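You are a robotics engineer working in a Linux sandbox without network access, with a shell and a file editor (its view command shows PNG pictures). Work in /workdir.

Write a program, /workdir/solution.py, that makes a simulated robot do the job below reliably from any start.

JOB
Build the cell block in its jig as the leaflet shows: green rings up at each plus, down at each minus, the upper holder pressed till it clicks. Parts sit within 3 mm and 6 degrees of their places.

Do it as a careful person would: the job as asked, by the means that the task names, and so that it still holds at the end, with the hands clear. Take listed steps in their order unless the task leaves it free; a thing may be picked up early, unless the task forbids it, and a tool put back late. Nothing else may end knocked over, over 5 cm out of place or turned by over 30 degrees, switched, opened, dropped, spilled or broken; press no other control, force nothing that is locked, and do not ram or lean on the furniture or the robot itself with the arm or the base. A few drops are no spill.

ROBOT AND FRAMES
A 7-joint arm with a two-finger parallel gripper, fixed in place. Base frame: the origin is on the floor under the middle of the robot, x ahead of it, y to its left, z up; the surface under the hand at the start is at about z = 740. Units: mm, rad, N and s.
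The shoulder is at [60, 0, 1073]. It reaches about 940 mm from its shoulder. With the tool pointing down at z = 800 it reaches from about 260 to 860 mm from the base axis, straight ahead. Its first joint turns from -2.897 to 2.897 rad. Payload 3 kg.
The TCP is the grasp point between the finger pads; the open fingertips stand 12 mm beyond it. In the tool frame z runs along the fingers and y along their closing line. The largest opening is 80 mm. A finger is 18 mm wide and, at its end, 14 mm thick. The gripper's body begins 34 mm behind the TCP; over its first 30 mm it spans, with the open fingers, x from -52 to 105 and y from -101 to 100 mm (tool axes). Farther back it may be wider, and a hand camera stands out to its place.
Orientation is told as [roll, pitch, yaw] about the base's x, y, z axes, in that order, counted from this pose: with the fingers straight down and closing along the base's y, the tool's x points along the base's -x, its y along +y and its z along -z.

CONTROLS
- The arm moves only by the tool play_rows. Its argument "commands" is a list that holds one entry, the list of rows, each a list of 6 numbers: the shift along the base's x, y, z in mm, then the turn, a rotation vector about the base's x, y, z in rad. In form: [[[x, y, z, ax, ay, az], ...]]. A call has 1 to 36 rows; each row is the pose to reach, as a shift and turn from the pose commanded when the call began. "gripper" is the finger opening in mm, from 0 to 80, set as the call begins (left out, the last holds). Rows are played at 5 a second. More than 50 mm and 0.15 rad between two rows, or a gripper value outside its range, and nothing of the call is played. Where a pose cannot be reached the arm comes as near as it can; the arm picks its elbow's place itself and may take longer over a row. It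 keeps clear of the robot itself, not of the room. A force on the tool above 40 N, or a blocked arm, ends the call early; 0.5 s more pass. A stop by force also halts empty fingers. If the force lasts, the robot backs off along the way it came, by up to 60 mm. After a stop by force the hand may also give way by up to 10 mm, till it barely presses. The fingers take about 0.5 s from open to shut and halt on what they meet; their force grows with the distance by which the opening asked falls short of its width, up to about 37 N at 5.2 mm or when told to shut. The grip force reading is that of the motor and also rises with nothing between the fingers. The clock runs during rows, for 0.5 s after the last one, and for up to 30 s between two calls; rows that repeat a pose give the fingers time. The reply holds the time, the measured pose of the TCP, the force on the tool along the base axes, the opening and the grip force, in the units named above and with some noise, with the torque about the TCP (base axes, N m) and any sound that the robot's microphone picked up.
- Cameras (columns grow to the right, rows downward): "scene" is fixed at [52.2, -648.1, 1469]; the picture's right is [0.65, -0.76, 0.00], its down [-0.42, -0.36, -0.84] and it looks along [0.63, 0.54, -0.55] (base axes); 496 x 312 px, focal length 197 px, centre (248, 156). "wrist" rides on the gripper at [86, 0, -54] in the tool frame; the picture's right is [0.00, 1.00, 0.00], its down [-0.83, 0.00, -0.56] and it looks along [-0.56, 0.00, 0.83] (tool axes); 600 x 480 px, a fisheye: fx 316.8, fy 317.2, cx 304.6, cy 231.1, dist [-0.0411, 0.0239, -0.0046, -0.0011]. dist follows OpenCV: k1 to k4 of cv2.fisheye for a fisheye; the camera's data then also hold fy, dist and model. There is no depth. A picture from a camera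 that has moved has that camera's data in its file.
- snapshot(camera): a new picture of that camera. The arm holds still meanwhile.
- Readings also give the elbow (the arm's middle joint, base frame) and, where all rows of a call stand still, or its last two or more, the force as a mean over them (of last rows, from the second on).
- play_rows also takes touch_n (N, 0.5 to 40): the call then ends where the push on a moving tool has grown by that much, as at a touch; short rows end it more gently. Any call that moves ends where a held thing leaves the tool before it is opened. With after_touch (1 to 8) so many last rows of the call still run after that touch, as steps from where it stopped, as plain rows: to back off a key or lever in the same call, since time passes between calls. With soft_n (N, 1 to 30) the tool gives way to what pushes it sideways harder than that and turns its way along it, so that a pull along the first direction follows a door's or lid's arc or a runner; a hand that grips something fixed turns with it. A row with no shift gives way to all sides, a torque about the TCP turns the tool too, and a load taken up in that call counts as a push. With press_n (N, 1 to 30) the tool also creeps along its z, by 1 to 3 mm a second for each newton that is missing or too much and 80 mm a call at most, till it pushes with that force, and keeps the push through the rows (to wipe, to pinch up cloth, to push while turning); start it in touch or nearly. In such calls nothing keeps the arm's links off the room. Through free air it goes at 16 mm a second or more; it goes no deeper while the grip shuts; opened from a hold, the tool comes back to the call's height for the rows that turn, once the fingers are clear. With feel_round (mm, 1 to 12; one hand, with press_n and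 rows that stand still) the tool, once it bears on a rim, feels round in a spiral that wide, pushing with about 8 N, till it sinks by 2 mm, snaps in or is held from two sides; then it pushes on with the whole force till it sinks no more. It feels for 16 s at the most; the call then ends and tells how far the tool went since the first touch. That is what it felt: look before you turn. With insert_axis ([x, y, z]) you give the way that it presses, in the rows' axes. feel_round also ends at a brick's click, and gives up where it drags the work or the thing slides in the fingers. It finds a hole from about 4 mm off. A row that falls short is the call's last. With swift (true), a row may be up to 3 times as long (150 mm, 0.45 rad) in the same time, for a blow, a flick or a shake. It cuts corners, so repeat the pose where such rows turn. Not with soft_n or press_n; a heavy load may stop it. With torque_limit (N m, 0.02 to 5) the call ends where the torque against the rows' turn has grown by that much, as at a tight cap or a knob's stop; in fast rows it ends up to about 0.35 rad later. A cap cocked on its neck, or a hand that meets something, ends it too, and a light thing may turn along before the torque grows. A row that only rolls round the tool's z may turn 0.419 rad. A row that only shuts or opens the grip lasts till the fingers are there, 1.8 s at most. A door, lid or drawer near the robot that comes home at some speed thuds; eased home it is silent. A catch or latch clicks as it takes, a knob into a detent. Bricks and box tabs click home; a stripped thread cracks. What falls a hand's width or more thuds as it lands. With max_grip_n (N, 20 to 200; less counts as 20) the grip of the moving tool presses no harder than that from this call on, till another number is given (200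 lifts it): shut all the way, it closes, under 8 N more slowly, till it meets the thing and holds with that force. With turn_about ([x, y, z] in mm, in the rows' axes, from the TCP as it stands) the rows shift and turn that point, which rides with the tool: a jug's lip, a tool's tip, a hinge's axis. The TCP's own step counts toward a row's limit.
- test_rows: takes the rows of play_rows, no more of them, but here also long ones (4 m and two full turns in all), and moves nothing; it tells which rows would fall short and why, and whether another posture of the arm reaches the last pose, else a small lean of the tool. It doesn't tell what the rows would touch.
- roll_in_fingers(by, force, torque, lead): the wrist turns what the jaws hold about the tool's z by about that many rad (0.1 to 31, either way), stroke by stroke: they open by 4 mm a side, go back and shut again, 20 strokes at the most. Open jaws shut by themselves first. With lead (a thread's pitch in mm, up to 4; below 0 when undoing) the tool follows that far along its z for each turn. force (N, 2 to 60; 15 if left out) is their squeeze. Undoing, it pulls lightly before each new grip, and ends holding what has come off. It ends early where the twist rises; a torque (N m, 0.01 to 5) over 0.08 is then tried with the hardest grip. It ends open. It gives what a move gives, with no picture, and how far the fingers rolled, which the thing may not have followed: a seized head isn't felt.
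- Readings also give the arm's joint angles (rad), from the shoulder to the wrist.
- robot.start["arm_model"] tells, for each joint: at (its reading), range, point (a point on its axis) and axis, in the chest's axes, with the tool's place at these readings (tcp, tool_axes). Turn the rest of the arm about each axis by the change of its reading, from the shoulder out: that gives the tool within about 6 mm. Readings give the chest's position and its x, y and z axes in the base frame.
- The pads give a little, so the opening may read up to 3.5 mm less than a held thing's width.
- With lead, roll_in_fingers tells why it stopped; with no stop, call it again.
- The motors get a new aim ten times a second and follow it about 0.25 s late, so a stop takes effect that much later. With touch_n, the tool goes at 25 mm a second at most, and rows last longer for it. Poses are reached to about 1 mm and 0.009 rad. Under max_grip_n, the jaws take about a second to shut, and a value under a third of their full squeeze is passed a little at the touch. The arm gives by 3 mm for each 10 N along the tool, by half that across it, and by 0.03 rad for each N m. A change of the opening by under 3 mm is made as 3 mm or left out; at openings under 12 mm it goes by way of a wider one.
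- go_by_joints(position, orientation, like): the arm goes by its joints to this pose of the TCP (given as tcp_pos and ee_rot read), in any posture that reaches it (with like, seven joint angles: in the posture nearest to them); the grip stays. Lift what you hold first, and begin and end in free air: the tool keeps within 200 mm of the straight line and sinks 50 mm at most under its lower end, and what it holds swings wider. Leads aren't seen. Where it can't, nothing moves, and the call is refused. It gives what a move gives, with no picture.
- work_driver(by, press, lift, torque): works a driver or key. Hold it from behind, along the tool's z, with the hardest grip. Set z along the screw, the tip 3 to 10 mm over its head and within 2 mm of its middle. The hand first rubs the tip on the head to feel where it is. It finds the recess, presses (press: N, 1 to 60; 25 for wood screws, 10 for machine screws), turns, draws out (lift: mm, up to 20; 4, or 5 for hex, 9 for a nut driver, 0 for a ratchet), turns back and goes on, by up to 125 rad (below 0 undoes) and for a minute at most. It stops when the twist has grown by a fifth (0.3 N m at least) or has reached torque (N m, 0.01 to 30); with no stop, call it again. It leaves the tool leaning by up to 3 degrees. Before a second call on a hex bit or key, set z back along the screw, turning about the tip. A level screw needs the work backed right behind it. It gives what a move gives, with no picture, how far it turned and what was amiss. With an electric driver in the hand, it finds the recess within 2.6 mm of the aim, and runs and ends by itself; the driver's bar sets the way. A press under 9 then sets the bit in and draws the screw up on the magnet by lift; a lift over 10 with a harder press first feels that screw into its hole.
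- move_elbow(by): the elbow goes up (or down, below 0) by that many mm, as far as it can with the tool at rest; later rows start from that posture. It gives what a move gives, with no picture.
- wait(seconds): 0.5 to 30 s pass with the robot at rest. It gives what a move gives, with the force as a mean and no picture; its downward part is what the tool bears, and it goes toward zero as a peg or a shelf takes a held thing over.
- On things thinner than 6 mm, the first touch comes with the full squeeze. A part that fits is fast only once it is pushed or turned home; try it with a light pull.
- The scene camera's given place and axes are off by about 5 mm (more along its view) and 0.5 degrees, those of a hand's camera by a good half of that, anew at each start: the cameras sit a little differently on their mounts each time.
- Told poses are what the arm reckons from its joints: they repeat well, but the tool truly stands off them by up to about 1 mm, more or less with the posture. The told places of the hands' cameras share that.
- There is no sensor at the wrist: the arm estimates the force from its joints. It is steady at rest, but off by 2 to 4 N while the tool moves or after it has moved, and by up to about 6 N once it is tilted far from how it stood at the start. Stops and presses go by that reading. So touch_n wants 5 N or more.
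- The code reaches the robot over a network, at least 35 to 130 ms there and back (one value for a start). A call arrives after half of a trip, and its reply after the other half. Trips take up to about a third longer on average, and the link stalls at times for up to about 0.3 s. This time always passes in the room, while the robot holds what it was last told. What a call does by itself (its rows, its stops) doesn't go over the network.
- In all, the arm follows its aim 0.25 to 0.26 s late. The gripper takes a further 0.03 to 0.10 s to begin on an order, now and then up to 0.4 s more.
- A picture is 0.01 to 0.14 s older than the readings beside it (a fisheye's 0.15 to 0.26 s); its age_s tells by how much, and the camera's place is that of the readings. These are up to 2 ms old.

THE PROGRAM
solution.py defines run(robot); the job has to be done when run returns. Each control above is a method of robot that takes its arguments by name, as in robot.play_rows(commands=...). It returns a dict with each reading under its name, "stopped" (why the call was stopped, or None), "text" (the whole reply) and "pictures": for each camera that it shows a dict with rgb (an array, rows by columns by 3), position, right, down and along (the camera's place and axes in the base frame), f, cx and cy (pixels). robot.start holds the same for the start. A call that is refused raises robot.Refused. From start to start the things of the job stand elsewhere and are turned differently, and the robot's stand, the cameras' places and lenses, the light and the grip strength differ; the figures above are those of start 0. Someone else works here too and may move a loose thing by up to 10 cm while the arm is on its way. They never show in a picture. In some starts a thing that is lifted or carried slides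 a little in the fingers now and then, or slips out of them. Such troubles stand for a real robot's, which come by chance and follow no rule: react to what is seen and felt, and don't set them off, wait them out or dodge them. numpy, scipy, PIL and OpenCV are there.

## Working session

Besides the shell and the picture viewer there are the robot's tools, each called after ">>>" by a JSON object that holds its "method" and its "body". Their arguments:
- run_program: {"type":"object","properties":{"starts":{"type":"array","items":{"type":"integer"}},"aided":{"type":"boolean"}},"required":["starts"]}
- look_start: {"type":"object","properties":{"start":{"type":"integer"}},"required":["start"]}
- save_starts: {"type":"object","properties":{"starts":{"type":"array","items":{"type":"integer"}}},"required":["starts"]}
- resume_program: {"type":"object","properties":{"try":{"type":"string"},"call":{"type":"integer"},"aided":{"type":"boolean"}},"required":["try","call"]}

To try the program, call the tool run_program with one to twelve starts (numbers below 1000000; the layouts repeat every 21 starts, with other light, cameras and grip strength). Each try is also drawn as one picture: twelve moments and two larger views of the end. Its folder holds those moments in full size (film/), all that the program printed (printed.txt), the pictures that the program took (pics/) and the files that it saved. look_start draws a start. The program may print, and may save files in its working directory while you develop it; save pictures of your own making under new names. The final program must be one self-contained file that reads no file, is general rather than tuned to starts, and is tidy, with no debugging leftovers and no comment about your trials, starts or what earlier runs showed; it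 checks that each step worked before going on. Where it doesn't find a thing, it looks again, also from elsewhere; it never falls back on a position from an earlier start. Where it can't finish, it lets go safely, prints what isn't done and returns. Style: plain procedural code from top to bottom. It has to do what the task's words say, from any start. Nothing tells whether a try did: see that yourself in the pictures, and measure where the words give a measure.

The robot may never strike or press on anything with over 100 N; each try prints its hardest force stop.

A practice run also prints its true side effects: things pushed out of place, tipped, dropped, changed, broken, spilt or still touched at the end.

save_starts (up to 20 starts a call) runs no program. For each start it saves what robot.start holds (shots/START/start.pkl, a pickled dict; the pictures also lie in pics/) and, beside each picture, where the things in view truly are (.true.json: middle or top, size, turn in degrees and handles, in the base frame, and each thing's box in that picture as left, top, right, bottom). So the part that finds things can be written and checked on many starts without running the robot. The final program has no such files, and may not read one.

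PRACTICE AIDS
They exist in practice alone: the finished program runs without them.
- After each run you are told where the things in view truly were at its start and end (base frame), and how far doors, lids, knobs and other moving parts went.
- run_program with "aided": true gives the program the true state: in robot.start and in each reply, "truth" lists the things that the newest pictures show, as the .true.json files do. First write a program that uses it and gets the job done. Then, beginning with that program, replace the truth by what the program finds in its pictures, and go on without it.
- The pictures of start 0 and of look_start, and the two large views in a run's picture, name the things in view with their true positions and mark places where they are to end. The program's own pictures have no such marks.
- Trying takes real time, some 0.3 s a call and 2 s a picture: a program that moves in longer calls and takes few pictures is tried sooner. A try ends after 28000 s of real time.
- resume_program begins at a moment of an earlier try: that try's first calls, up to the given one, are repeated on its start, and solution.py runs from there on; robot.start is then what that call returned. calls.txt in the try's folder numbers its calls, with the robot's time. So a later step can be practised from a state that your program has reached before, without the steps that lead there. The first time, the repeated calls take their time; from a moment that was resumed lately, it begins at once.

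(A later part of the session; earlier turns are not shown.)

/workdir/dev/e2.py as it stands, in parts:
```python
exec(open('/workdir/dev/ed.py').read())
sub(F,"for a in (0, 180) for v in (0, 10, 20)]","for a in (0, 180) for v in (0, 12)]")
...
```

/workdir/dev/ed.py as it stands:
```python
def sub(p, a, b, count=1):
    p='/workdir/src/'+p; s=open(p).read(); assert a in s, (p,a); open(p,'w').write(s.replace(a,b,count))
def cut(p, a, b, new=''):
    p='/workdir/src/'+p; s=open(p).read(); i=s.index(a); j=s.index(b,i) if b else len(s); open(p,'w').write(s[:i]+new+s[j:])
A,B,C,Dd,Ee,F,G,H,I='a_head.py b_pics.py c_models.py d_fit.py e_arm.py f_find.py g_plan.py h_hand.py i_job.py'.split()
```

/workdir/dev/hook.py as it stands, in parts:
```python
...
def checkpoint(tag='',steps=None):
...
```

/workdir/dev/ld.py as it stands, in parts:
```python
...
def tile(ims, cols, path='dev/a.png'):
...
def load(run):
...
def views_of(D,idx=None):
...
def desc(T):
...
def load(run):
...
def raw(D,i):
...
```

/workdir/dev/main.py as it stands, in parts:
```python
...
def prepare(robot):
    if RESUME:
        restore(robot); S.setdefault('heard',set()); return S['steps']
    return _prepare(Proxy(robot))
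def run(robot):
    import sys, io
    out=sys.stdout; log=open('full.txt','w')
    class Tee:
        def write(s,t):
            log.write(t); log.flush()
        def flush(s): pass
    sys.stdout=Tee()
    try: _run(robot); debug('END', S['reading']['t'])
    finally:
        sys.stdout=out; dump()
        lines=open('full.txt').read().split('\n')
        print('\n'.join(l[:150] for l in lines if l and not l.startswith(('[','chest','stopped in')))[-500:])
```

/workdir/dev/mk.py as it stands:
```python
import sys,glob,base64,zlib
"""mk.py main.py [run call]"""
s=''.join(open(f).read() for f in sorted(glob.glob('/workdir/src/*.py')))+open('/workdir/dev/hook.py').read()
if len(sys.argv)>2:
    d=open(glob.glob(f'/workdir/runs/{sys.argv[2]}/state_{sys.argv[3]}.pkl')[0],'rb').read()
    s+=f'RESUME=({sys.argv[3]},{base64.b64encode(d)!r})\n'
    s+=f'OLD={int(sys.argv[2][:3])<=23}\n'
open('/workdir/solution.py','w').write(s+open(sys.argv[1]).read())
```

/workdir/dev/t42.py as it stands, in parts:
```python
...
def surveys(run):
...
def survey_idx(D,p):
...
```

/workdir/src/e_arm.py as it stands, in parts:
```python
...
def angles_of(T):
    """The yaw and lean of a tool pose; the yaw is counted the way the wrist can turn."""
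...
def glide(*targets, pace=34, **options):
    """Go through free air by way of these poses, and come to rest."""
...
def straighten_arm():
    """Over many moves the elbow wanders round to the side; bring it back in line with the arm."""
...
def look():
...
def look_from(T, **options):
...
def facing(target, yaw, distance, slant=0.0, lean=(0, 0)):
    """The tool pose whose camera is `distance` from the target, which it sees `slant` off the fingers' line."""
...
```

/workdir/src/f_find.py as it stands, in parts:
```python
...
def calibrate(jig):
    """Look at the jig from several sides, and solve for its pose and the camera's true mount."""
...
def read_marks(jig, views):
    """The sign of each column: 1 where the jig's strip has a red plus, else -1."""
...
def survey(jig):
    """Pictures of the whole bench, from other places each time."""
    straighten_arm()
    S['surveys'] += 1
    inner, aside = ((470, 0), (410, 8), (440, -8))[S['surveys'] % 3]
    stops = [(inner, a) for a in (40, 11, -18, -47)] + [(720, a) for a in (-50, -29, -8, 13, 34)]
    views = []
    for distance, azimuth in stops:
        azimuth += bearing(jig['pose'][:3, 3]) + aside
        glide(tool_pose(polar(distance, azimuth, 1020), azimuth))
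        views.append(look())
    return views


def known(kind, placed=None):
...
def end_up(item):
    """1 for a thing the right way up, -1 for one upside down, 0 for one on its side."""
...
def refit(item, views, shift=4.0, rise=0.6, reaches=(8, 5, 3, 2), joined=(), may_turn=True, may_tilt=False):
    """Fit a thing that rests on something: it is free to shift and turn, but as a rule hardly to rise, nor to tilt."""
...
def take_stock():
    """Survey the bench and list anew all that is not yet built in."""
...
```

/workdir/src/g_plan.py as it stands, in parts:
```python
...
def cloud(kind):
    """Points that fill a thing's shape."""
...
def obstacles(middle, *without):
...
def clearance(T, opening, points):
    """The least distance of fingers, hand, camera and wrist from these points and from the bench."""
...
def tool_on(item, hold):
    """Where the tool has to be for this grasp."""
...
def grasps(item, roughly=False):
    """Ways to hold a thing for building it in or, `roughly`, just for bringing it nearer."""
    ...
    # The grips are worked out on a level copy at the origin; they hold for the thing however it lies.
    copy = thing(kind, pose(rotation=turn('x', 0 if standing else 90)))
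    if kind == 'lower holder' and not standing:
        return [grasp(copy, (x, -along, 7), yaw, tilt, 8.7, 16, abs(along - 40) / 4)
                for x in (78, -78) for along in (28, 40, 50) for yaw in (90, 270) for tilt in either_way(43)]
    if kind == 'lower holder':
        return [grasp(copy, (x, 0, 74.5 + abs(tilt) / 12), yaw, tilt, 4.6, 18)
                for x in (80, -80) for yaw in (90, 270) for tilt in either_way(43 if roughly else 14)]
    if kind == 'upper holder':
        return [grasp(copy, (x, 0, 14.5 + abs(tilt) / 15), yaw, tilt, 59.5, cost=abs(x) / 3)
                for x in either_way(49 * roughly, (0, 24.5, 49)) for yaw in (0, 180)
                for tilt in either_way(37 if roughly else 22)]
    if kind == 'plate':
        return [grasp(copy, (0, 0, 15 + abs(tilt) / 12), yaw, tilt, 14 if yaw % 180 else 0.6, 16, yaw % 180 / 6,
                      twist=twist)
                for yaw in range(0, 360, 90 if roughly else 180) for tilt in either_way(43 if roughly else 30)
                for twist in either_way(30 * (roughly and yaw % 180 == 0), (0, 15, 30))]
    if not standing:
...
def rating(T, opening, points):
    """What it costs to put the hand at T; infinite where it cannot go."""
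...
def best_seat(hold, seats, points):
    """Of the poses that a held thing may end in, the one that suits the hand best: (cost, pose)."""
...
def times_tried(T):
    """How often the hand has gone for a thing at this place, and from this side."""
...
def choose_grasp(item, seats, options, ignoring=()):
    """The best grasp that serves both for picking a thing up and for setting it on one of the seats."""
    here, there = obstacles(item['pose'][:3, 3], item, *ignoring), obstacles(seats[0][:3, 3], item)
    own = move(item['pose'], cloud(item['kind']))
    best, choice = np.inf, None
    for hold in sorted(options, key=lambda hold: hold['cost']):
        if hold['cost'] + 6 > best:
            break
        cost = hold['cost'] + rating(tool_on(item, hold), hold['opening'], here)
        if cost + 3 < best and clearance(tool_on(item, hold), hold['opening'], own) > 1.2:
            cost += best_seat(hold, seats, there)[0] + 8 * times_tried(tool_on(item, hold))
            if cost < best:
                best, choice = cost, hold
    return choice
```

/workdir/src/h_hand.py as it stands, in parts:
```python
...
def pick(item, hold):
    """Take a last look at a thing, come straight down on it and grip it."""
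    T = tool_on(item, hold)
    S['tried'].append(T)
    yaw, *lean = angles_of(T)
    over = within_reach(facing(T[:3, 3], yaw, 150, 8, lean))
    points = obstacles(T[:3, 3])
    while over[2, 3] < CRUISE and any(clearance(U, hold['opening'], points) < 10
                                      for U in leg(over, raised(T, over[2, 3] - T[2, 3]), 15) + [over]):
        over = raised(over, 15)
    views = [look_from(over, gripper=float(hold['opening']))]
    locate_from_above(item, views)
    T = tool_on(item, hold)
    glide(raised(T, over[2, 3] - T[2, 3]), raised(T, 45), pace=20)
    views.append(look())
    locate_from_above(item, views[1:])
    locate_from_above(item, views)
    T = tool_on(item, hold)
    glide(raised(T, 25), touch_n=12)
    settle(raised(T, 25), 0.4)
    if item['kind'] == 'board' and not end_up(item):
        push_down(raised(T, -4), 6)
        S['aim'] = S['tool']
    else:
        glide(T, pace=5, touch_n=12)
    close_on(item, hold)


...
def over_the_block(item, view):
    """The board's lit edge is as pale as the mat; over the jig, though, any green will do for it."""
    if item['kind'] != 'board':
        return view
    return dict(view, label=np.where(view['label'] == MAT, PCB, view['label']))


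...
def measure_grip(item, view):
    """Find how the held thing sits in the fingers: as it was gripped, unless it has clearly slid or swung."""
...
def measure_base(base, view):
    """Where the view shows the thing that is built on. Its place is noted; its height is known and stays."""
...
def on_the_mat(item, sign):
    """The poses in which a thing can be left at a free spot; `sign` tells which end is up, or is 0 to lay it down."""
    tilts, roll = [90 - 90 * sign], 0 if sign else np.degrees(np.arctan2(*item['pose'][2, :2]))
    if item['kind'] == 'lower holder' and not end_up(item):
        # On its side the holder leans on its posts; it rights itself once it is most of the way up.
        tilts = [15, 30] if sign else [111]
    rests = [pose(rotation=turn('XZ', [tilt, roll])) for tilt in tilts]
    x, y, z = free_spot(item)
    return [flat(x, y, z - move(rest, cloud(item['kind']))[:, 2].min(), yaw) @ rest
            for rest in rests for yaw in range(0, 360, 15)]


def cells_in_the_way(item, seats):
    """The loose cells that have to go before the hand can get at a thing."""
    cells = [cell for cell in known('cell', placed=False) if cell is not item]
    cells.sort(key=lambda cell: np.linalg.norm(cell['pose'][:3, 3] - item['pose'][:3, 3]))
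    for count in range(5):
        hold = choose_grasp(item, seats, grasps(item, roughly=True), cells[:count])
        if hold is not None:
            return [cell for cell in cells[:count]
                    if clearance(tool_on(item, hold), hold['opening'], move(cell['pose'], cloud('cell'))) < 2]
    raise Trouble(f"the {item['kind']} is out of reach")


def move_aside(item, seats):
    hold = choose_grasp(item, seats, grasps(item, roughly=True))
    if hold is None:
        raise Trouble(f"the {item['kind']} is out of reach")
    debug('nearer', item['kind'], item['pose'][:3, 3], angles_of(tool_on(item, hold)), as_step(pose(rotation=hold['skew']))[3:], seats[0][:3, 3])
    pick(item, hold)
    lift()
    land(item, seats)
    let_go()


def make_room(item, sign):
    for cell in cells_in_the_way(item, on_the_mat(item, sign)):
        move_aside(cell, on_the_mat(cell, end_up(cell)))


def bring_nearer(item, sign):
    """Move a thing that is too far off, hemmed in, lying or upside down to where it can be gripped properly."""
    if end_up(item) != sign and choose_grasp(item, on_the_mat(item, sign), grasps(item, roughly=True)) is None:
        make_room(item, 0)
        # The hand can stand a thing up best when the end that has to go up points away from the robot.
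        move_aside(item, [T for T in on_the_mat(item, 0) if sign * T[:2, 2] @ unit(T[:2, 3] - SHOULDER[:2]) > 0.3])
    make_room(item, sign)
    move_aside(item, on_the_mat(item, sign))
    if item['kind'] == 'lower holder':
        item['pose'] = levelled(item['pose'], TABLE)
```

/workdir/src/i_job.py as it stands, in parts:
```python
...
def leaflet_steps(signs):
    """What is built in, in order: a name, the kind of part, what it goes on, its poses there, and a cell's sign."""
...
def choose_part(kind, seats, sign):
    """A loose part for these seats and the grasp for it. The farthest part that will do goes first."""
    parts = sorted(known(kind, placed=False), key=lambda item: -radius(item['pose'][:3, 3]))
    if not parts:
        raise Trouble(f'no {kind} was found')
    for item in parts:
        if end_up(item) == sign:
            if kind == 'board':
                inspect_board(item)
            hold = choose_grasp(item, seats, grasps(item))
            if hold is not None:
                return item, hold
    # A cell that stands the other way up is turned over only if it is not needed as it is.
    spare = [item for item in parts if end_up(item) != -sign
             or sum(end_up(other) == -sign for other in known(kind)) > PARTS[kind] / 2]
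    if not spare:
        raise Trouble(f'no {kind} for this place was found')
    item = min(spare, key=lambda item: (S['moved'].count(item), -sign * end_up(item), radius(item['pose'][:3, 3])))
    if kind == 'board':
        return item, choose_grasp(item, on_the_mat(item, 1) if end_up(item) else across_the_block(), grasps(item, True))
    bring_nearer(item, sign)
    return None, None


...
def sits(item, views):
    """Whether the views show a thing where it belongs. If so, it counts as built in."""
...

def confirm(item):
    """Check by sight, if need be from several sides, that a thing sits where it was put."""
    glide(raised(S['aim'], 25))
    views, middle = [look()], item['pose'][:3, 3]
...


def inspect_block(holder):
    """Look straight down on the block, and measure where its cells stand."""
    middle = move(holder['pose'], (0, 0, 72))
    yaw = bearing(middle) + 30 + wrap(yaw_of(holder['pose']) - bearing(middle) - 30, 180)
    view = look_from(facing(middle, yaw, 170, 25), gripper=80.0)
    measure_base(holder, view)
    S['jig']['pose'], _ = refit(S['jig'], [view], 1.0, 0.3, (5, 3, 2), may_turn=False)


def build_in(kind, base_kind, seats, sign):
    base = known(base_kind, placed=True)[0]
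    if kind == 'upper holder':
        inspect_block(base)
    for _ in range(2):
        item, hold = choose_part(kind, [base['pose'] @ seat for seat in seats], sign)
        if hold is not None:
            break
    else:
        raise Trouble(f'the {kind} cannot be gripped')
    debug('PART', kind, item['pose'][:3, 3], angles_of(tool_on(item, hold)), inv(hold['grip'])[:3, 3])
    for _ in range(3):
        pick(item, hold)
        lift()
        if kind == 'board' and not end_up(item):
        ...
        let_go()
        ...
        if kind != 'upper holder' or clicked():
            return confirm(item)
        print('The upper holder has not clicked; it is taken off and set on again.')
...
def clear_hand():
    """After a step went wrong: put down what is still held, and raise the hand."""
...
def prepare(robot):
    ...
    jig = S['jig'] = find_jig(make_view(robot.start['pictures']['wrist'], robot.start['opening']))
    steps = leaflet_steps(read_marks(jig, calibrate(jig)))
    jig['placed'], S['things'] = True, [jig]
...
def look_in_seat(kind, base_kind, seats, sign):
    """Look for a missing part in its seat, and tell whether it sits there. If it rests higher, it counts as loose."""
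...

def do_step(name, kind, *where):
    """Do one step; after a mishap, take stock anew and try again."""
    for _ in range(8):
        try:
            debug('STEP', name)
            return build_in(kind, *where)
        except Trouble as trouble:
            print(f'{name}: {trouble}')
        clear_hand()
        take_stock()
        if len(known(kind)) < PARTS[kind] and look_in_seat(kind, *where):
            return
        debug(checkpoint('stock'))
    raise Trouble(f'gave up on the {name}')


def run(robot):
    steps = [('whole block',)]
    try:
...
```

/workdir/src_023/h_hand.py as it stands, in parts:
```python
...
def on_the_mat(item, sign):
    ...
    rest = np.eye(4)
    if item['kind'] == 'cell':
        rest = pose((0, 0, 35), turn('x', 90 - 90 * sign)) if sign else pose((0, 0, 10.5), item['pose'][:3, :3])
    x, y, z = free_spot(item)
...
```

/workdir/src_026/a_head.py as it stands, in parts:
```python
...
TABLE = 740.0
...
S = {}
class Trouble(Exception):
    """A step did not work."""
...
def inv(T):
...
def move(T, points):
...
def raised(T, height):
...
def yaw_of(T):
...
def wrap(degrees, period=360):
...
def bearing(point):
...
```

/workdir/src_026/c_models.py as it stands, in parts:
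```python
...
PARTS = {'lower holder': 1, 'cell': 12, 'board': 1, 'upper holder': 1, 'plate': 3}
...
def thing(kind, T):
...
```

```bash
cd /workdir && cat > dev/e3.py <<'E'
exec(open('/workdir/dev/ed.py').read())
sub(I,"(S['moved'].count(item), -sign * end_up(item),","(-sign * end_up(item),")
sub(H,"""    if item['kind'] == 'lower holder' and not end_up(item):
        # On its side""","""    if item['kind'] == 'cell' and end_up(item) and not sign:
        # A standing cell cannot be laid flat, but from this slant it falls over.
        tilts = [90 - 50 * end_up(item)]
    if item['kind'] == 'lower holder' and not end_up(item):
        # On its side""")
sub(H,"""    if end_up(item) != sign and choose_grasp(""","""    if end_up(item) == -sign:
        make_room(item, 0)
        move_aside(item, on_the_mat(item, 0))
        raise Trouble('a cell stood the wrong way up and has been tipped over')
    if end_up(item) == 0 and choose_grasp(""")
cut(H,"def cells_in_the_way","def move_aside",'''def parts_in_the_way(item, seats):
    """The loose parts that have to go before the hand can get at a thing."""
    parts = [part for kind in PARTS if kind != 'board' for part in known(kind, placed=False) if part is not item]
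    parts.sort(key=lambda part: np.linalg.norm(part['pose'][:3, 3] - item['pose'][:3, 3]))
    for count in range(6):
        hold = choose_grasp(item, seats, grasps(item, roughly=True), parts[:count])
        if hold is not None:
            return [part for part in parts[:count]
                    if clearance(tool_on(item, hold), hold['opening'], move(part['pose'], cloud(part['kind']))) < 2]
    raise Trouble(f"the {item['kind']} is out of reach")


''')
sub(H,"""    for cell in cells_in_the_way(item, on_the_mat(item, sign)):
        move_aside(cell, on_the_mat(cell, end_up(cell)))""","""    for part in parts_in_the_way(item, on_the_mat(item, sign)):
        move_aside(part, on_the_mat(part, end_up(part)))""")
cut(I,"def confirm","def build_in",'''def inspect_block(holder):
    """Look straight down on the block, and measure where it stands."""
    middle = np.r_[holder['pose'][:2, 3], TABLE + 82]
    yaw = bearing(middle) + 30 + wrap(yaw_of(holder['pose']) - bearing(middle) - 30, 180)
    view = look_from(facing(middle, yaw, 170, 25), gripper=80.0)
    measure_base(holder, view)
    S['jig']['pose'], _ = refit(S['jig'], [view], 1.0, 0.3, (5, 3, 2), may_turn=False)
    return view


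def confirm(item, base):
    """Check by sight, if need be from several sides, that a thing sits where it was put."""
    glide(raised(S['aim'], 25))
    views, middle, seat = [look()], item['pose'][:3, 3], inv(base['pose']) @ item['pose']
    if sits(item, views):
        return
    views += [inspect_block(base)] + [look_from(facing(middle, bearing(middle) + yaw, 220, 20)) for yaw in (60, -30)]
    item['pose'] = base['pose'] @ seat
    if not sits(item, views):
        raise Trouble(f"the {item['kind']} does not sit in its place")


''')
sub(I,"""    if kind == 'upper holder':
        inspect_block(base)""","""    straighten_arm()
    if kind in ('upper holder', 'plate'):
        inspect_block(base)""")
sub(I,"return confirm(item)","return confirm(item, base)")
cut(I,"def do_step","def run(",'''def do_step(name, kind, *where):
    """Do one step; after a mishap, take stock anew and try again."""
    for attempt in range(9):
        try:
            if attempt:
                clear_hand()
                take_stock()
                if len(known(kind)) < PARTS[kind] and look_in_seat(kind, *where):
                    return
                debug(checkpoint('stock'))
            debug('STEP', name)
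            return build_in(kind, *where)
        except Trouble as trouble:
            print(f'{name}: {trouble}')
    raise Trouble(f'gave up on the {name}')


''')
sub(I,"""    steps = leaflet_steps(read_marks(jig, calibrate(jig)))""","""    straighten_arm()
    steps = leaflet_steps(read_marks(jig, calibrate(jig)))""")
E
python dev/e3.py; sed -i "s/S.setdefault('heard',set());/S.setdefault('heard',set()); S.setdefault('tried',[]);/" dev/main.py
cat > dev/t48.py <<'E'
__name__='x'
exec(open('dev/t42.py').read())
import zlib
def debug(*a): pass
run=sys.argv[1]; D=load(run)
for p in surveys(run)[:int(sys.argv[2])]:
    idx=survey_idx(D,p); V=views_of(D,idx)
    th=D['pics'][idx[0]]['things']; S['things']=[t for t in th if 'placed' in t]; S['jig']=S['things'][0]; S['tried']=[]
    survey=lambda jig: V
    t=time.time(); take_stock()
    print(run,p,{k:len(known(k)) for k in PARTS},[ (t['kind'],desc(t['pose'])) for t in S['things'] if end_up(t)==0],round(time.time()-t))
    for it in S['things']:
        if end_up(it)==0 and it['kind']=='lower holder':
            for sign in (1,0):
                t=time.time(); seats=on_the_mat(it,sign); h=choose_grasp(it,seats,grasps(it,True))
                print(sign,None if h is None else (inv(h['grip'])[:3,3],angles_of(tool_on(it,h)),angles_of(best_seat(h,seats,obstacles(seats[0][:3,3],it))[1]@inv(h['grip']))),time.time()-t)
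E
(for r in 23:1 25:8 27:3; do python dev/t48.py 026_start${r%:*} ${r#*:}; done > dev/o1.txt 2>&1 &  for r in 24:1 29:3 37:9; do python dev/t48.py 026_start${r%:*} ${r#*:}; done > dev/o2.txt 2>&1; wait); cat dev/o1.txt dev/o2.txt | cut -c1-330
```

```text
026_start23 28 {'lower holder': 1, 'cell': 12, 'board': 1, 'upper holder': 1, 'plate': 3} [('lower holder', '[747.92 243.39 772.34 yaw 70.68 tilt 53.16 -18.66]')] 30
1 (array([-78.,   7.,  28.]), array([160.66,   5.69,  16.55]), array([ 90., -53.,  -0.])) 0.2992088794708252
0 (array([-78.,   7.,  28.]), array([-19.33,   3.37,   9.95]), array([ 60.02, -18.24,  10.4 ])) 0.23730254173278809
026_start25 25 {'lower holder': 1, 'cell': 12, 'board': 1, 'upper holder': 1, 'plate': 3} [] 26
026_start25 36 {'lower holder': 1, 'cell': 12, 'board': 1, 'upper holder': 1, 'plate': 3} [] 25
026_start25 55 {'lower holder': 1, 'cell': 12, 'board': 1, 'upper holder': 1, 'plate': 3} [('cell', '[672.41 -11.70 751.21 yaw 161.20 tilt -54.24 18.47]')] 28
026_start25 66 {'lower holder': 1, 'cell': 12, 'board': 1, 'upper holder': 1, 'plate': 3} [('cell', '[607.93 459.15 754.78 yaw 22.94 tilt -51.12 -25.12]'), ('cell', '[672.60 -11.68 751.22 yaw 161.22 tilt -54.24 18.45]')] 34
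026_start25 85 {'lower holder': 1, 'cell': 12, 'board': 1, 'upper holder': 1, 'plate': 3} [('cell', '[607.07 458.84 753.71 yaw -152.23 tilt -50.70 -26.69]'), ('cell', '[672.53 -11.82 750.95 yaw 161.21 tilt -54.24 18.45]')] 21
026_start25 103 {'lower holder': 1, 'cell': 12, 'board': 1, 'upper holder': 1, 'plate': 3} [('cell', '[607.37 458.31 752.27 yaw -154.56 tilt -51.74 -24.62]'), ('cell', '[358.68 435.64 751.91 yaw -177.73 tilt -57.25 -2.26]')] 21
026_start25 117 {'lower holder': 1, 'cell': 12, 'board': 1, 'upper holder': 1, 'plate': 3} [('cell', '[374.11 458.46 750.75 yaw -99.66 tilt -9.61 -56.48]'), ('cell', '[607.89 459.19 754.59 yaw -38.87 tilt -50.95 -25.51]')] 20
026_start25 127 {'lower holder': 1, 'cell': 12, 'board': 1, 'upper holder': 1, 'plate': 3} [('cell', '[373.74 457.46 752.31 yaw -99.51 tilt -9.46 -56.51]'), ('cell', '[607.01 459.35 753.24 yaw -151.81 tilt -50.50 -27.07]')] 19
026_start27 25 {'lower holder': 1, 'cell': 12, 'board': 1, 'upper holder': 1, 'plate': 3} [] 18
026_start27 84 {'lower holder': 1, 'cell': 12, 'board': 1, 'upper holder': 1, 'plate': 3} [('cell', '[683.79 -371.07 751.02 yaw 118.36 tilt -27.21 50.42]')] 20
026_start27 98 {'lower holder': 1, 'cell': 12, 'board': 1, 'upper holder': 1, 'plate': 3} [('cell', '[484.55 360.04 750.84 yaw -109.04 tilt -18.69 -54.16]')] 20
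026_start24 27 {'lower holder': 1, 'cell': 12, 'board': 1, 'upper holder': 1, 'plate': 3} [('lower holder', '[719.60 215.07 773.11 yaw 133.07 tilt 39.90 37.26]')] 30
1 None 0.3111743927001953
0 (array([-78.,   7.,  40.]), array([43.07, -2.57,  2.59]), array([45.03, -5.03,  4.87])) 0.24677228927612305
026_start29 69 {'lower holder': 1, 'cell': 12, 'board': 1, 'upper holder': 1, 'plate': 3} [('cell', '[517.02 264.31 750.41 yaw 56.86 tilt 31.33 47.97]')] 25
026_start29 88 {'lower holder': 1, 'cell': 12, 'board': 1, 'upper holder': 1, 'plate': 3} [('cell', '[475.88 430.13 751.95 yaw -150.21 tilt -49.72 -28.47]')] 22
026_start29 101 {'lower holder': 1, 'cell': 12, 'board': 1, 'upper holder': 1, 'plate': 3} [] 22
026_start37 25 {'lower holder': 1, 'cell': 12, 'board': 1, 'upper holder': 1, 'plate': 3} [] 29
026_start37 44 {'lower holder': 1, 'cell': 12, 'board': 1, 'upper holder': 1, 'plate': 3} [('cell', '[564.11 -154.62 750.90 yaw -4.22 tilt 57.14 -4.22]')] 24
026_start37 71 {'lower holder': 1, 'cell': 12, 'board': 1, 'upper holder': 1, 'plate': 3} [('cell', '[560.85 -154.47 750.49 yaw -4.20 tilt 57.14 -4.20]')] 19
026_start37 85 {'lower holder': 1, 'cell': 12, 'board': 1, 'upper holder': 1, 'plate': 3} [('cell', '[442.99 413.73 751.47 yaw 78.43 tilt 11.49 56.13]')] 21
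026_start37 107 {'lower holder': 1, 'cell': 12, 'board': 1, 'upper holder': 1, 'plate': 3} [('cell', '[763.93 165.72 750.31 yaw -42.02 tilt 42.57 -38.35]')] 19
026_start37 122 {'lower holder': 1, 'cell': 12, 'board': 1, 'upper holder': 1, 'plate': 3} [('cell', '[763.84 165.70 749.41 yaw -42.00 tilt 42.58 -38.34]')] 18
026_start37 146 {'lower holder': 1, 'cell': 12, 'board': 1, 'upper holder': 1, 'plate': 3} [('cell', '[437.84 407.19 751.13 yaw -104.69 tilt -14.53 -55.42]')] 18
026_start37 157 {'lower holder': 1, 'cell': 12, 'board': 1, 'upper holder': 1, 'plate': 3} [('cell', '[438.52 407.83 750.93 yaw -104.92 tilt -14.75 -55.36]')] 19
026_start37 169 {'lower holder': 1, 'cell': 12, 'board': 1, 'upper holder': 1, 'plate': 3} [('cell', '[444.20 415.83 751.03 yaw 75.20 tilt 14.63 55.40]')] 19
```

```bash
cd /workdir && ls runs/026_start23/*.pkl runs/026_start24/*.pkl | tr '\n' ' '; cat > dev/one.py <<'E'
_prep1=prepare
def prepare(robot):
    return _prep1(robot)[:NSTEPS]
E
(cat dev/main.py; echo "NSTEPS=1"; cat dev/one.py) > dev/m_one.py; python dev/mk.py dev/m_one.py 026_start23 $(ls runs/026_start23/state_*.pkl | sed 's/.*state_//;s/.pkl//' | sort -n | sed -n 2p); grep -n "^RESUME" solution.py | cut -c1-30
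```

```text
runs/026_start23/log.pkl runs/026_start23/state_115.pkl runs/026_start23/state_140.pkl runs/026_start23/state_165.pkl runs/026_start23/state_190.pkl runs/026_start23/state_215.pkl runs/026_start23/state_240.pkl runs/026_start23/state_30.pkl runs/026_start23/state_65.pkl runs/026_start23/state_90.pkl runs/026_start24/log.pkl runs/026_start24/state_117.pkl runs/026_start24/state_142.pkl runs/026_start24/state_167.pkl runs/026_start24/state_192.pkl runs/026_start24/state_217.pkl runs/026_start24/state_242.pkl runs/026_start24/state_28.pkl runs/026_start24/state_67.pkl runs/026_start24/state_92.pkl 1550:RESUME=(65,b'eJzs3QuUZVV9
```

>>> {"method": "resume_program", "body": {"try": "026_start23", "call": 65}}

```text
start 23: the program ran to its end; ended at 404 s after 106 calls; force stops 0; side effects: none; picture: runs/029_start23/film.png
truly, at the start (base frame, mm): black lower holder middle [742.0, 299.0, 776.0], turned -94.0 degrees; green sensing board middle [705.0, 633.0, 781.0], turned -20.0 degrees; banded cell middle [843.0, -115.0, 775.0], turned 11.0 degrees; banded cell middle [687.0, -78.0, 781.0], turned -46.0 degrees; banded cell middle [716.0, -136.0, 781.0], turned 95.0 degrees; banded cell middle [672.0, -122.0, 781.0], turned 48.0 degrees; banded cell middle [835.0, -4.0, 775.0], turned -128.0 degrees; banded cell middle [614.0, 395.0, 775.0], turned -128.0 degrees; banded cell middle [702.0, -35.0, 781.0], turned -140.0 degrees; banded cell middle [723.0, 440.0, 781.0], turned 165.0 degrees; banded cell middle [744.0, 482.0, 781.0], turned 71.0 degrees; banded cell middle [524.0, 450.0, 775.0], turned 76.0 degrees; banded cell middle [703.0, 502.0, 781.0], turned 24.0 degrees; banded cell middle [764.0, 523.0, 781.0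], turned -23.0 degrees; tabbed nickel plate middle [506.0, -279.0, 750.0], turned 73.0 degrees; tabbed nickel plate middle [504.0, -140.0, 750.0], turned -86.0 degrees
truly, at the end (base frame, mm): black lower holder middle [595.0, 201.0, 786.0], turned 90.0 degrees; green sensing board middle [705.0, 633.0, 781.0], turned -20.0 degrees; banded cell middle [843.0, -115.0, 775.0], turned 11.0 degrees; banded cell middle [687.0, -78.0, 781.0], turned -46.0 degrees; banded cell middle [716.0, -136.0, 781.0], turned 95.0 degrees; banded cell middle [672.0, -122.0, 781.0], turned 48.0 degrees; banded cell middle [835.0, -4.0, 775.0], turned -128.0 degrees; banded cell middle [614.0, 395.0, 775.0], turned -128.0 degrees; banded cell middle [702.0, -35.0, 781.0], turned -140.0 degrees; banded cell middle [723.0, 440.0, 781.0], turned 165.0 degrees; banded cell middle [744.0, 482.0, 781.0], turned 71.0 degrees; banded cell middle [524.0, 450.0, 775.0], turned 76.0 degrees; banded cell middle [703.0, 502.0, 781.0], turned 24.0 degrees; banded cell middle [764.0, 523.0, 781.0], turned -23.0 degrees; tabbed nickel plate middle [506.0, -279.0, 750.0], turned 73.0 degrees; tabbed nickel plate middle [504.0, -140.0, 750.0], turned -86.0 degrees
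lower holder: no lower holder was found
lower holder: the arm stopped: stopped in row 2: the force on the tool changed by as much as was asked; the commanded pose now lies on the row's line,
lower holder: the lower holder is not in the fingers as it should be
The cell block is built.
```

```bash
cd /workdir && cut -c1-260 runs/029_start23/full.txt
```

```text
[65 p-1] CHECKPOINT 
[65 p-1] STEP lower holder
[67 p-1] straight [0.305, -0.195, 0.042, 2.429, 0.01, 0.909, -0.007] [0.33 0.17 0.  ]
lower holder: no lower holder was found
[88 p8] CHECKPOINT stock
[88 p8] STEP lower holder
[88 p8] nearer lower holder [748.07 243.53 772.46] [160.62   5.69  16.55] [0. 0. 0.] [365.3  370.4  747.74]
[90 p9] locate lower holder [ 0.34 -0.91  0.31] 0.93
[92 p10] locate lower holder [ 0.34  0.07 -0.55] 0.89
[92 p10] locate lower holder [-0.74  0.43 -0.49] 0.9
lower holder: the arm stopped: stopped in row 2: the force on the tool changed by as much as was asked; the commanded pose now lies on the row's line, as far along as the tool got
[114 p19] CHECKPOINT stock
[114 p19] STEP lower holder
[116 p19] straight [0.916, -0.199, 0.035, 2.435, 0.01, 0.902, -0.005] [-0.1   0.29 -0.1 ]
[116 p19] nearer lower holder [749.24 244.06 772.67] [160.9    5.75  16.81] [0. 0. 0.] [365.3  370.4  747.74]
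[118 p20] locate lower holder [ 0.7  -0.6   0.35] 0.93
[120 p21] locate lower holder [ 0.29 -0.13 -0.72] 0.85
[120 p21] locate lower holder [-0.96  0.61 -0.5 ] 0.88
[123 p21] pick lower holder [ 0.1   0.24  0.24  0.07 -0.04  0.12] width 8.6 43.7
[126 p22] grip [ 0. -0.  0.  0. -0. -0.] [0.0, -0.06, -0.12, -0.12, -0.12, -0.12, -0.12, -0.12, -0.12, -0.12, -0.12]
lower holder: the lower holder is not in the fingers as it should be
[149 p31] CHECKPOINT stock
[149 p31] STEP lower holder
[149 p31] PART lower holder [364.33 375.64 740.07] [90.47  0.    0.  ] [80.  -0.  74.5]
[151 p32] locate lower holder [1.02 0.66 0.4 ] 0.87
[153 p33] locate lower holder [ 0.08 -0.34  0.22] 0.97
[153 p33] locate lower holder [-0.06  0.21 -0.23] 0.91
[156 p33] pick lower holder [ 0.16  0.27 -0.14 -0.29  0.23  0.12] width 4.6 43.0
[159 p34] grip [ 0.16 -0.17 -0.27  0.21  0.19 -0.23] [0.86, 0.8, 0.74, 0.74, 0.74, 0.73, 0.33, 0.07, 0.74, 0.73, 0.05]
[159 p34] base [-0.02  0.64  0.62 -0.   -0.   -0.04] 0.88
[163 p34] settled [ 0.12 -0.19  0.32  0.03 -0.17  0.06] [0.2, 0.0, -0.9]
[164 p34] down [ 0.02  0.11 -0.47 -0.09 -0.11  0.06] [1.0, 0.2, 1.5]
[168 p35] placed [-0.06  0.25  1.24] [ 0.    0.   -0.11] 0.93
The cell block is built.
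[171 p35] END 403.9
```

View /workdir/runs/029_start23/film.png

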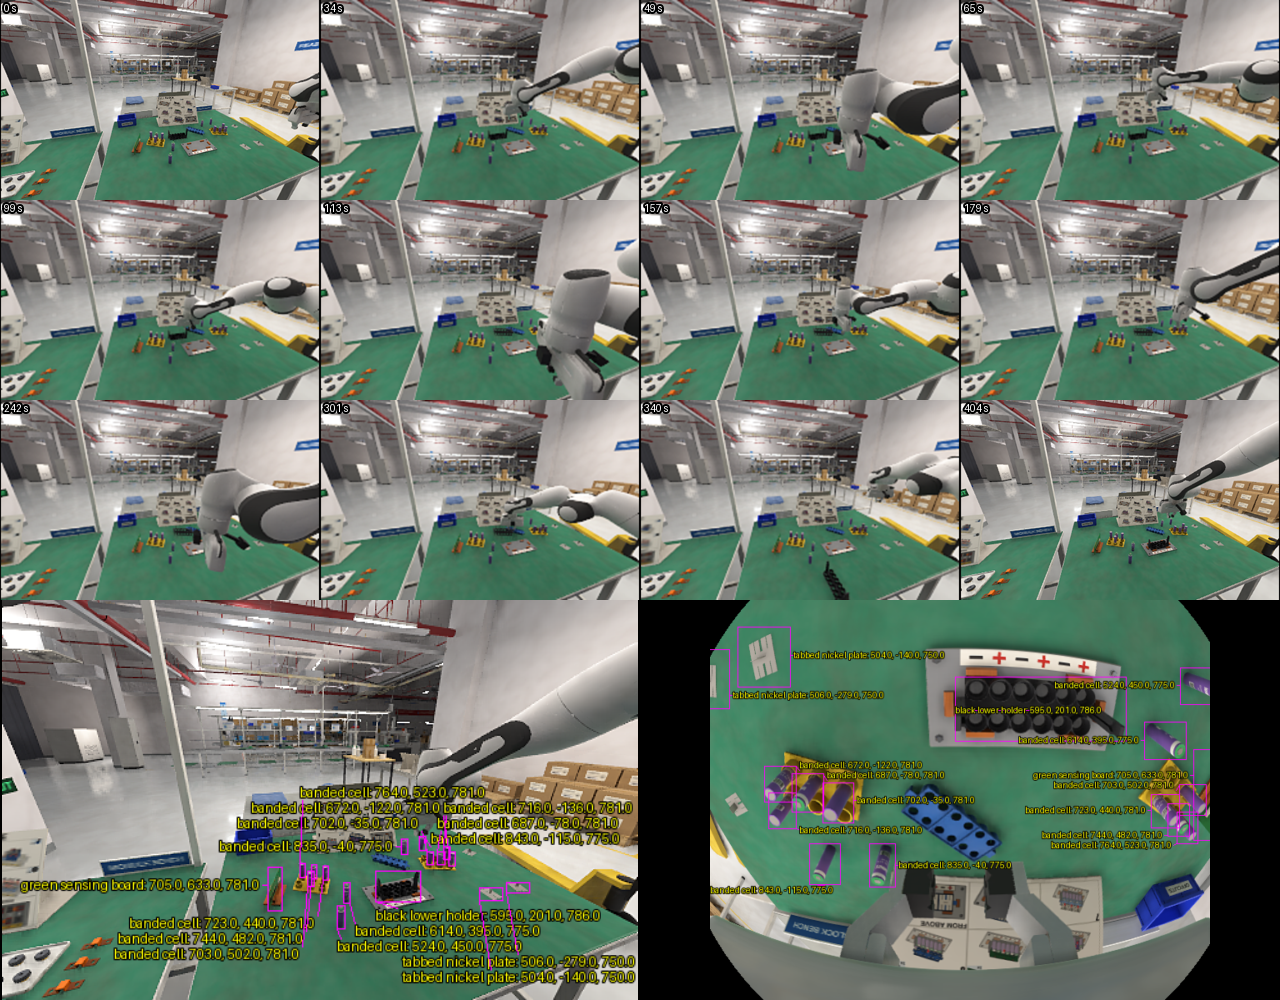

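```bash
cd /workdir && python - <<'E'
exec(open('dev/ld.py').read())
D=load('029_start23'); tile([raw(D,i) for i in (10,21,22)],3)
E
```

```text
(no output)
```

View /workdir/dev/a.png

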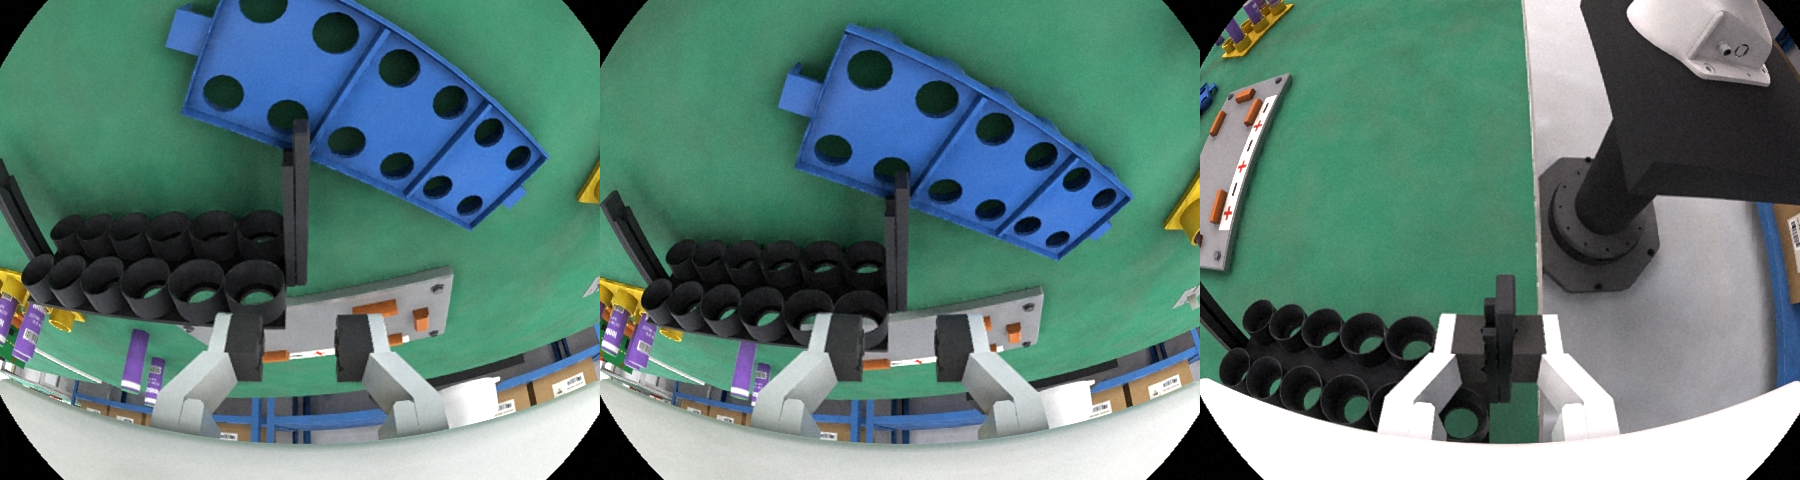

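```bash
cd /workdir && cat > dev/e4.py <<'E'
exec(open('/workdir/dev/ed.py').read())
sub(H,"""    if item['kind'] != 'board':
        measure_grip(item, look())""","""    if item['kind'] == 'cell':
        measure_grip(item, look())""")
sub(G,"""    own = move(item['pose'], cloud(item['kind']))
""","""    everything = np.vstack([here, move(item['pose'], cloud(item['kind']))])
""")
sub(G,"""        cost = hold['cost'] + rating(tool_on(item, hold), hold['opening'], here)
        if cost + 3 < best and clearance(tool_on(item, hold), hold['opening'], own) > 1.2:
            cost += best_seat(hold, seats, there)[0] + 8 * times_tried(tool_on(item, hold))
""","""        T = tool_on(item, hold)
        cost = hold['cost'] + rating(T, hold['opening'], here)
        if cost + 3 < best and all(clearance(raised(T, z), hold['opening'], everything) > 1.2 for z in range(0, 50, 12)):
            cost += best_seat(hold, seats, there)[0] + 8 * times_tried(T)
""")
E
python dev/e4.py; python dev/t48.py 026_start23 1 | cut -c1-250;  python dev/t48.py 026_start24 1 | cut -c1-250; python dev/mk.py dev/m_one.py 026_start24 67; ls dev/*.py | tr '\n' ' '
```

```text
026_start23 28 {'lower holder': 1, 'cell': 12, 'board': 1, 'upper holder': 1, 'plate': 3} [('lower holder', '[747.92 243.39 772.34 yaw 70.68 tilt 53.16 -18.66]')] 20
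1 (array([-78.,   7.,  40.]), array([160.66,   5.69,  16.55]), array([ 90., -53.,  -0.])) 0.404834508895874
0 (array([-78.,   7.,  40.]), array([-19.33,   3.37,   9.95]), array([ 60.02, -18.24,  10.4 ])) 0.2597818374633789
026_start24 27 {'lower holder': 1, 'cell': 12, 'board': 1, 'upper holder': 1, 'plate': 3} [('lower holder', '[719.60 215.07 773.11 yaw 133.07 tilt 39.90 37.26]')] 22
1 None 0.2829248905181885
0 (array([-78.,   7.,  40.]), array([43.07, -2.57,  2.59]), array([45.03, -5.03,  4.87])) 0.23328781127929688
dev/bundle.py dev/col.py dev/drop.py dev/e1.py dev/e2.py dev/e3.py dev/e4.py dev/ed.py dev/ex1.py dev/ex2.py dev/ex3.py dev/felt.py dev/felt2.py dev/fit.py dev/hook.py dev/ld.py dev/lib.py dev/m_36.py dev/m_b2.py dev/m_board.py dev/m_drop.py dev/m_jig.py dev/m_low.py dev/m_one.py dev/m_press.py dev/m_reach.py dev/m_rest.py dev/m_up.py dev/main.py dev/mk.py dev/mont.py dev/mv.py dev/one.py dev/reach.py dev/show.py dev/slides.py dev/t1.py dev/t10.py dev/t11.py dev/t12.py dev/t13.py dev/t14.py dev/t15.py dev/t16.py dev/t17.py dev/t18.py dev/t19.py dev/t2.py dev/t20.py dev/t21.py dev/t22.py dev/t23.py dev/t24.py dev/t25.py dev/t26.py dev/t27.py dev/t28.py dev/t29.py dev/t3.py dev/t30.py dev/t31.py dev/t32.py dev/t33.py dev/t34.py dev/t35.py dev/t36.py dev/t37.py dev/t38.py dev/t39.py dev/t4.py dev/t40.py dev/t41.py dev/t42.py dev/t43.py dev/t44.py dev/t45.py dev/t46.py dev/t47.py dev/t48.py dev/t5.py dev/t6.py dev/t7.py dev/t8.py dev/t9.py 
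```

>>> {"method": "resume_program", "body": {"try": "026_start24", "call": 67}}

```text
start 24: the program ran to its end; ended at 312 s after 79 calls; force stops 0; side effects: none; picture: runs/030_start24/film.png
truly, at the start (base frame, mm): black lower holder middle [786.0, 199.0, 776.0], turned 131.0 degrees; green sensing board middle [599.0, 552.0, 781.0], turned 5.0 degrees; banded cell middle [909.0, -185.0, 775.0], turned 98.0 degrees; banded cell middle [706.0, -186.0, 781.0], turned -22.0 degrees; banded cell middle [756.0, -228.0, 781.0], turned 119.0 degrees; banded cell middle [710.0, -232.0, 781.0], turned 72.0 degrees; banded cell middle [879.0, -138.0, 775.0], turned -72.0 degrees; banded cell middle [584.0, 270.0, 775.0], turned 74.0 degrees; banded cell middle [702.0, -140.0, 781.0], turned -116.0 degrees; banded cell middle [737.0, 326.0, 781.0], turned -173.0 degrees; banded cell middle [741.0, 372.0, 781.0], turned 93.0 degrees; banded cell middle [551.0, 360.0, 775.0], turned 63.0 degrees; banded cell middle [695.0, 376.0, 781.0], turned 46.0 degrees; banded cell middle [744.0, 418.0, 781.0], turned -1.0 degrees; tabbed nickel plate middle [721.0, -325.0, 750.0], turned 66.0 degrees; tabbed nickel plate middle [580.0, -240.0, 750.0], turned -25.0 degrees
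truly, at the end (base frame, mm): black lower holder middle [646.0, 101.0, 786.0], turned -90.0 degrees; green sensing board middle [599.0, 552.0, 781.0], turned 5.0 degrees; banded cell middle [909.0, -185.0, 775.0], turned 98.0 degrees; banded cell middle [706.0, -186.0, 781.0], turned -22.0 degrees; banded cell middle [756.0, -228.0, 781.0], turned 119.0 degrees; banded cell middle [710.0, -232.0, 781.0], turned 72.0 degrees; banded cell middle [879.0, -138.0, 775.0], turned -72.0 degrees; banded cell middle [584.0, 270.0, 775.0], turned 74.0 degrees; banded cell middle [702.0, -140.0, 781.0], turned -116.0 degrees; banded cell middle [737.0, 326.0, 781.0], turned -173.0 degrees; banded cell middle [741.0, 372.0, 781.0], turned 93.0 degrees; banded cell middle [551.0, 360.0, 775.0], turned 63.0 degrees; banded cell middle [695.0, 376.0, 781.0], turned 46.0 degrees; banded cell middle [744.0, 418.0, 781.0], turned -1.0 degrees; tabbed nickel plate middle [721.0, -325.0, 750.0], turned 66.0 degrees; tabbed nickel plate middle [580.0, -240.0, 750.0], turned -25.0 degrees
lower holder: no lower holder was found
The cell block is built.
```

```bash
cd /workdir && cut -c1-200 runs/030_start24/full.txt; sed -n 1,60p dev/t3[3-9].py | head -5; grep -l "choose_grasp" dev/t*.py
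```

```text
[67 p-1] CHECKPOINT 
[67 p-1] STEP lower holder
[69 p-1] straight [0.148, -0.199, 0.009, 2.436, 0.005, 0.902, -0.007] [-0.15 -0.43  0.1 ]
lower holder: no lower holder was found
[90 p8] CHECKPOINT stock
[90 p8] STEP lower holder
[90 p8] nearer lower holder [719.65 215.27 773.86] [43.1 -2.6  2.6] [0. 0. 0.] [425.99 244.23 772.83]
[92 p9] locate lower holder [1.13 0.15 1.19] 0.95
[94 p10] locate lower holder [-0.14  0.16  0.03] 0.96
[94 p10] locate lower holder [ 0.05 -0.09 -0.  ] 0.94
[98 p10] pick lower holder [ 0.72  0.45 -0.27  0.1  -0.07 -0.13] width 8.6 33.5
[103 p10] landed [ 0.1  -0.04 -1.95 -0.11  0.34 -0.06] [-0.2, -0.4, 0.4]
[105 p10] nearer lower holder [425.99 244.23 772.83] [225.02 -19.89  19.71] [0. 0. 0.] [425.99 244.23 747.74]
[108 p11] locate lower holder [-0.3   1.98  0.55] 0.81
[110 p12] locate lower holder [0.67 1.33 0.47] 0.69
[110 p12] locate lower holder [-0.5  -0.92 -0.18] 0.78
[113 p12] pick lower holder [-0.02  0.18 -0.38 -0.14 -0.13  0.08] width 8.4 33.8
[119 p12] landed [ 0.81  0.12 -0.74 -0.01  0.25 -0.3 ] [0.5, -0.9, -2.5]
[121 p12] PART lower holder [425.99 244.23 740.  ] [45.  0.  0.] [80.  -0.  74.5]
[123 p13] locate lower holder [-3.11 -0.8   0.67] 0.94
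[125 p14] locate lower holder [ 0.55 -1.01  0.49] 0.98
[125 p14] locate lower holder [ 0.02  0.15 -0.03] 0.92
[129 p14] pick lower holder [ 0.15 -0.55  0.03  0.11  0.06  0.01] width 4.6 34.2
[132 p15] grip [ 0.14 -0.29 -0.1  -0.02  0.14  0.04] [0.87, 0.8, 0.74, 0.74, 0.74, 0.74, 0.67, 0.06, 0.74, 0.76, 0.02]
[132 p15] base [-0.07  0.42  1.28 -0.   -0.   -0.04] 0.93
[138 p15] settled [-0.19  0.03 -0.27  0.35 -0.37  0.09] [0.2, 0.7, -0.6]
[139 p15] down [-0.19  0.03 -0.17  0.12 -0.26  0.09] [-0.5, -0.4, 2.4]
[143 p16] placed [-0.09  0.05  1.45] [-0.    0.   -0.06] 0.91
The cell block is built.
[146 p16] END 311.5
exec(open('/workdir/dev/ld.py').read())
for s in sorted(TRUTH):
    S['things']=[]
    for t in TRUTH[s]:
        x,y,z=t['centre']
dev/t15.py
dev/t33.py
dev/t48.py
```

```bash
cd /workdir && cat dev/t33.py; echo ----; cat dev/t15.py
```

```text
exec(open('/workdir/dev/ld.py').read())
for s in sorted(TRUTH):
    S['things']=[]
    for t in TRUTH[s]:
        x,y,z=t['centre']
        if 'board' in t['name']: b=thing('board',flat(x,y,747.5,t['yaw'])); S['things']+=[b,thing('stand',flat(x,y,740,t['yaw']))]
        if 'cell' in t['name']: S['things'].append(thing('cell',flat(x,y,z)))
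    seats=[flat(600,-100,740,a) for a in range(0,360,15)]
    S['things']=[t for t in S['things'] if t['pose'][1,3]>250]
    t0=time.time()
    h=choose_grasp(b,seats,grasps(b)); tag='direct'
    if h is None: h=choose_grasp(b,seats,grasps(b,True)); tag='rough'
    if h is None: print(s,'NONE'); continue
    T=tool_on(b,h); a=angles_of(T)
    print(s,tag,round(radius(b['pose'][:3,3])),'wrist',round(a[0]-bearing(T[:3,3])),'lean',round(np.hypot(*a[1:])),'x',inv(h['grip'])[0,3].round(),'twist',as_step(pose(rotation=h['skew']))[5].round(),'reach',reach_left(T).round(),round(time.time()-t0,1))
----
exec(open('/workdir/dev/ld.py').read())
ST=pickle.load(open('dev/things.pkl','rb'))
for s in ST:
    S['things']=ST[s]; jig=known('jig')[0]; t=time.time(); print(s)
    low=known('lower holder')[0]; seats=[jig['pose']@q for q in (np.eye(4),flat(0,0,0,180))]
    def show(it,h):
        if h is None: print('  ',it['kind'],round(radius(it['pose'][:3,3])),'NONE',end=';'); return
        T=it['pose']@inv(h['grip']); a=angles_of(T); print('  ',it['kind'][:3],round(radius(it['pose'][:3,3])),f"y{a[0]-bearing(T[:3,3]):.0f} t{np.hypot(*a[1:]):.0f} c{h['cost']:.0f}",end=';')
    show(low,choose_grasp(low,seats,grasps(low))); low['pose']=jig['pose']; low['placed']=1
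    order=[(u,v,1) for v in (17.5,-17.5) for u in COLUMNS[0::2]]+[(u,v,-1) for v in (17.5,-17.5) for u in COLUMNS[1::2]]
    for u,v,sign in order:
        cs=[c for c in known('cell',False) if c['pose'][2,2]*sign>.7]
        if not cs: continue
        cell=min(cs,key=lambda c:radius(c['pose'][:3,3])); seats=[low['pose']@flat(u,v,36.8,a)@pose(rotation=turn('x',90-90*sign)) for a in range(0,360,15)]
        show(cell,choose_grasp(cell,seats,grasps(cell))); cell['pose']=seats[0]; cell['placed']=1
    print()
    b=known('board')[0]; seats=[low['pose']@flat(0,0,2,a) for a in (0,180)]; show(b,choose_grasp(b,seats,grasps(b))); b['pose']=seats[0]
    b=known('upper holder')[0]; seats=[low['pose']@flat(0,0,62.5,a) for a in (0,180)]; show(b,choose_grasp(b,seats,grasps(b))); b['pose']=seats[0]
    for p,u in zip(known('plate'),POCKETS):
        seats=[low['pose']@flat(u,0,74.2,a) for a in (0,180)]; show(p,choose_grasp(p,seats,grasps(p))); p['pose']=seats[0]
    print(round(time.time()-t,1))
```

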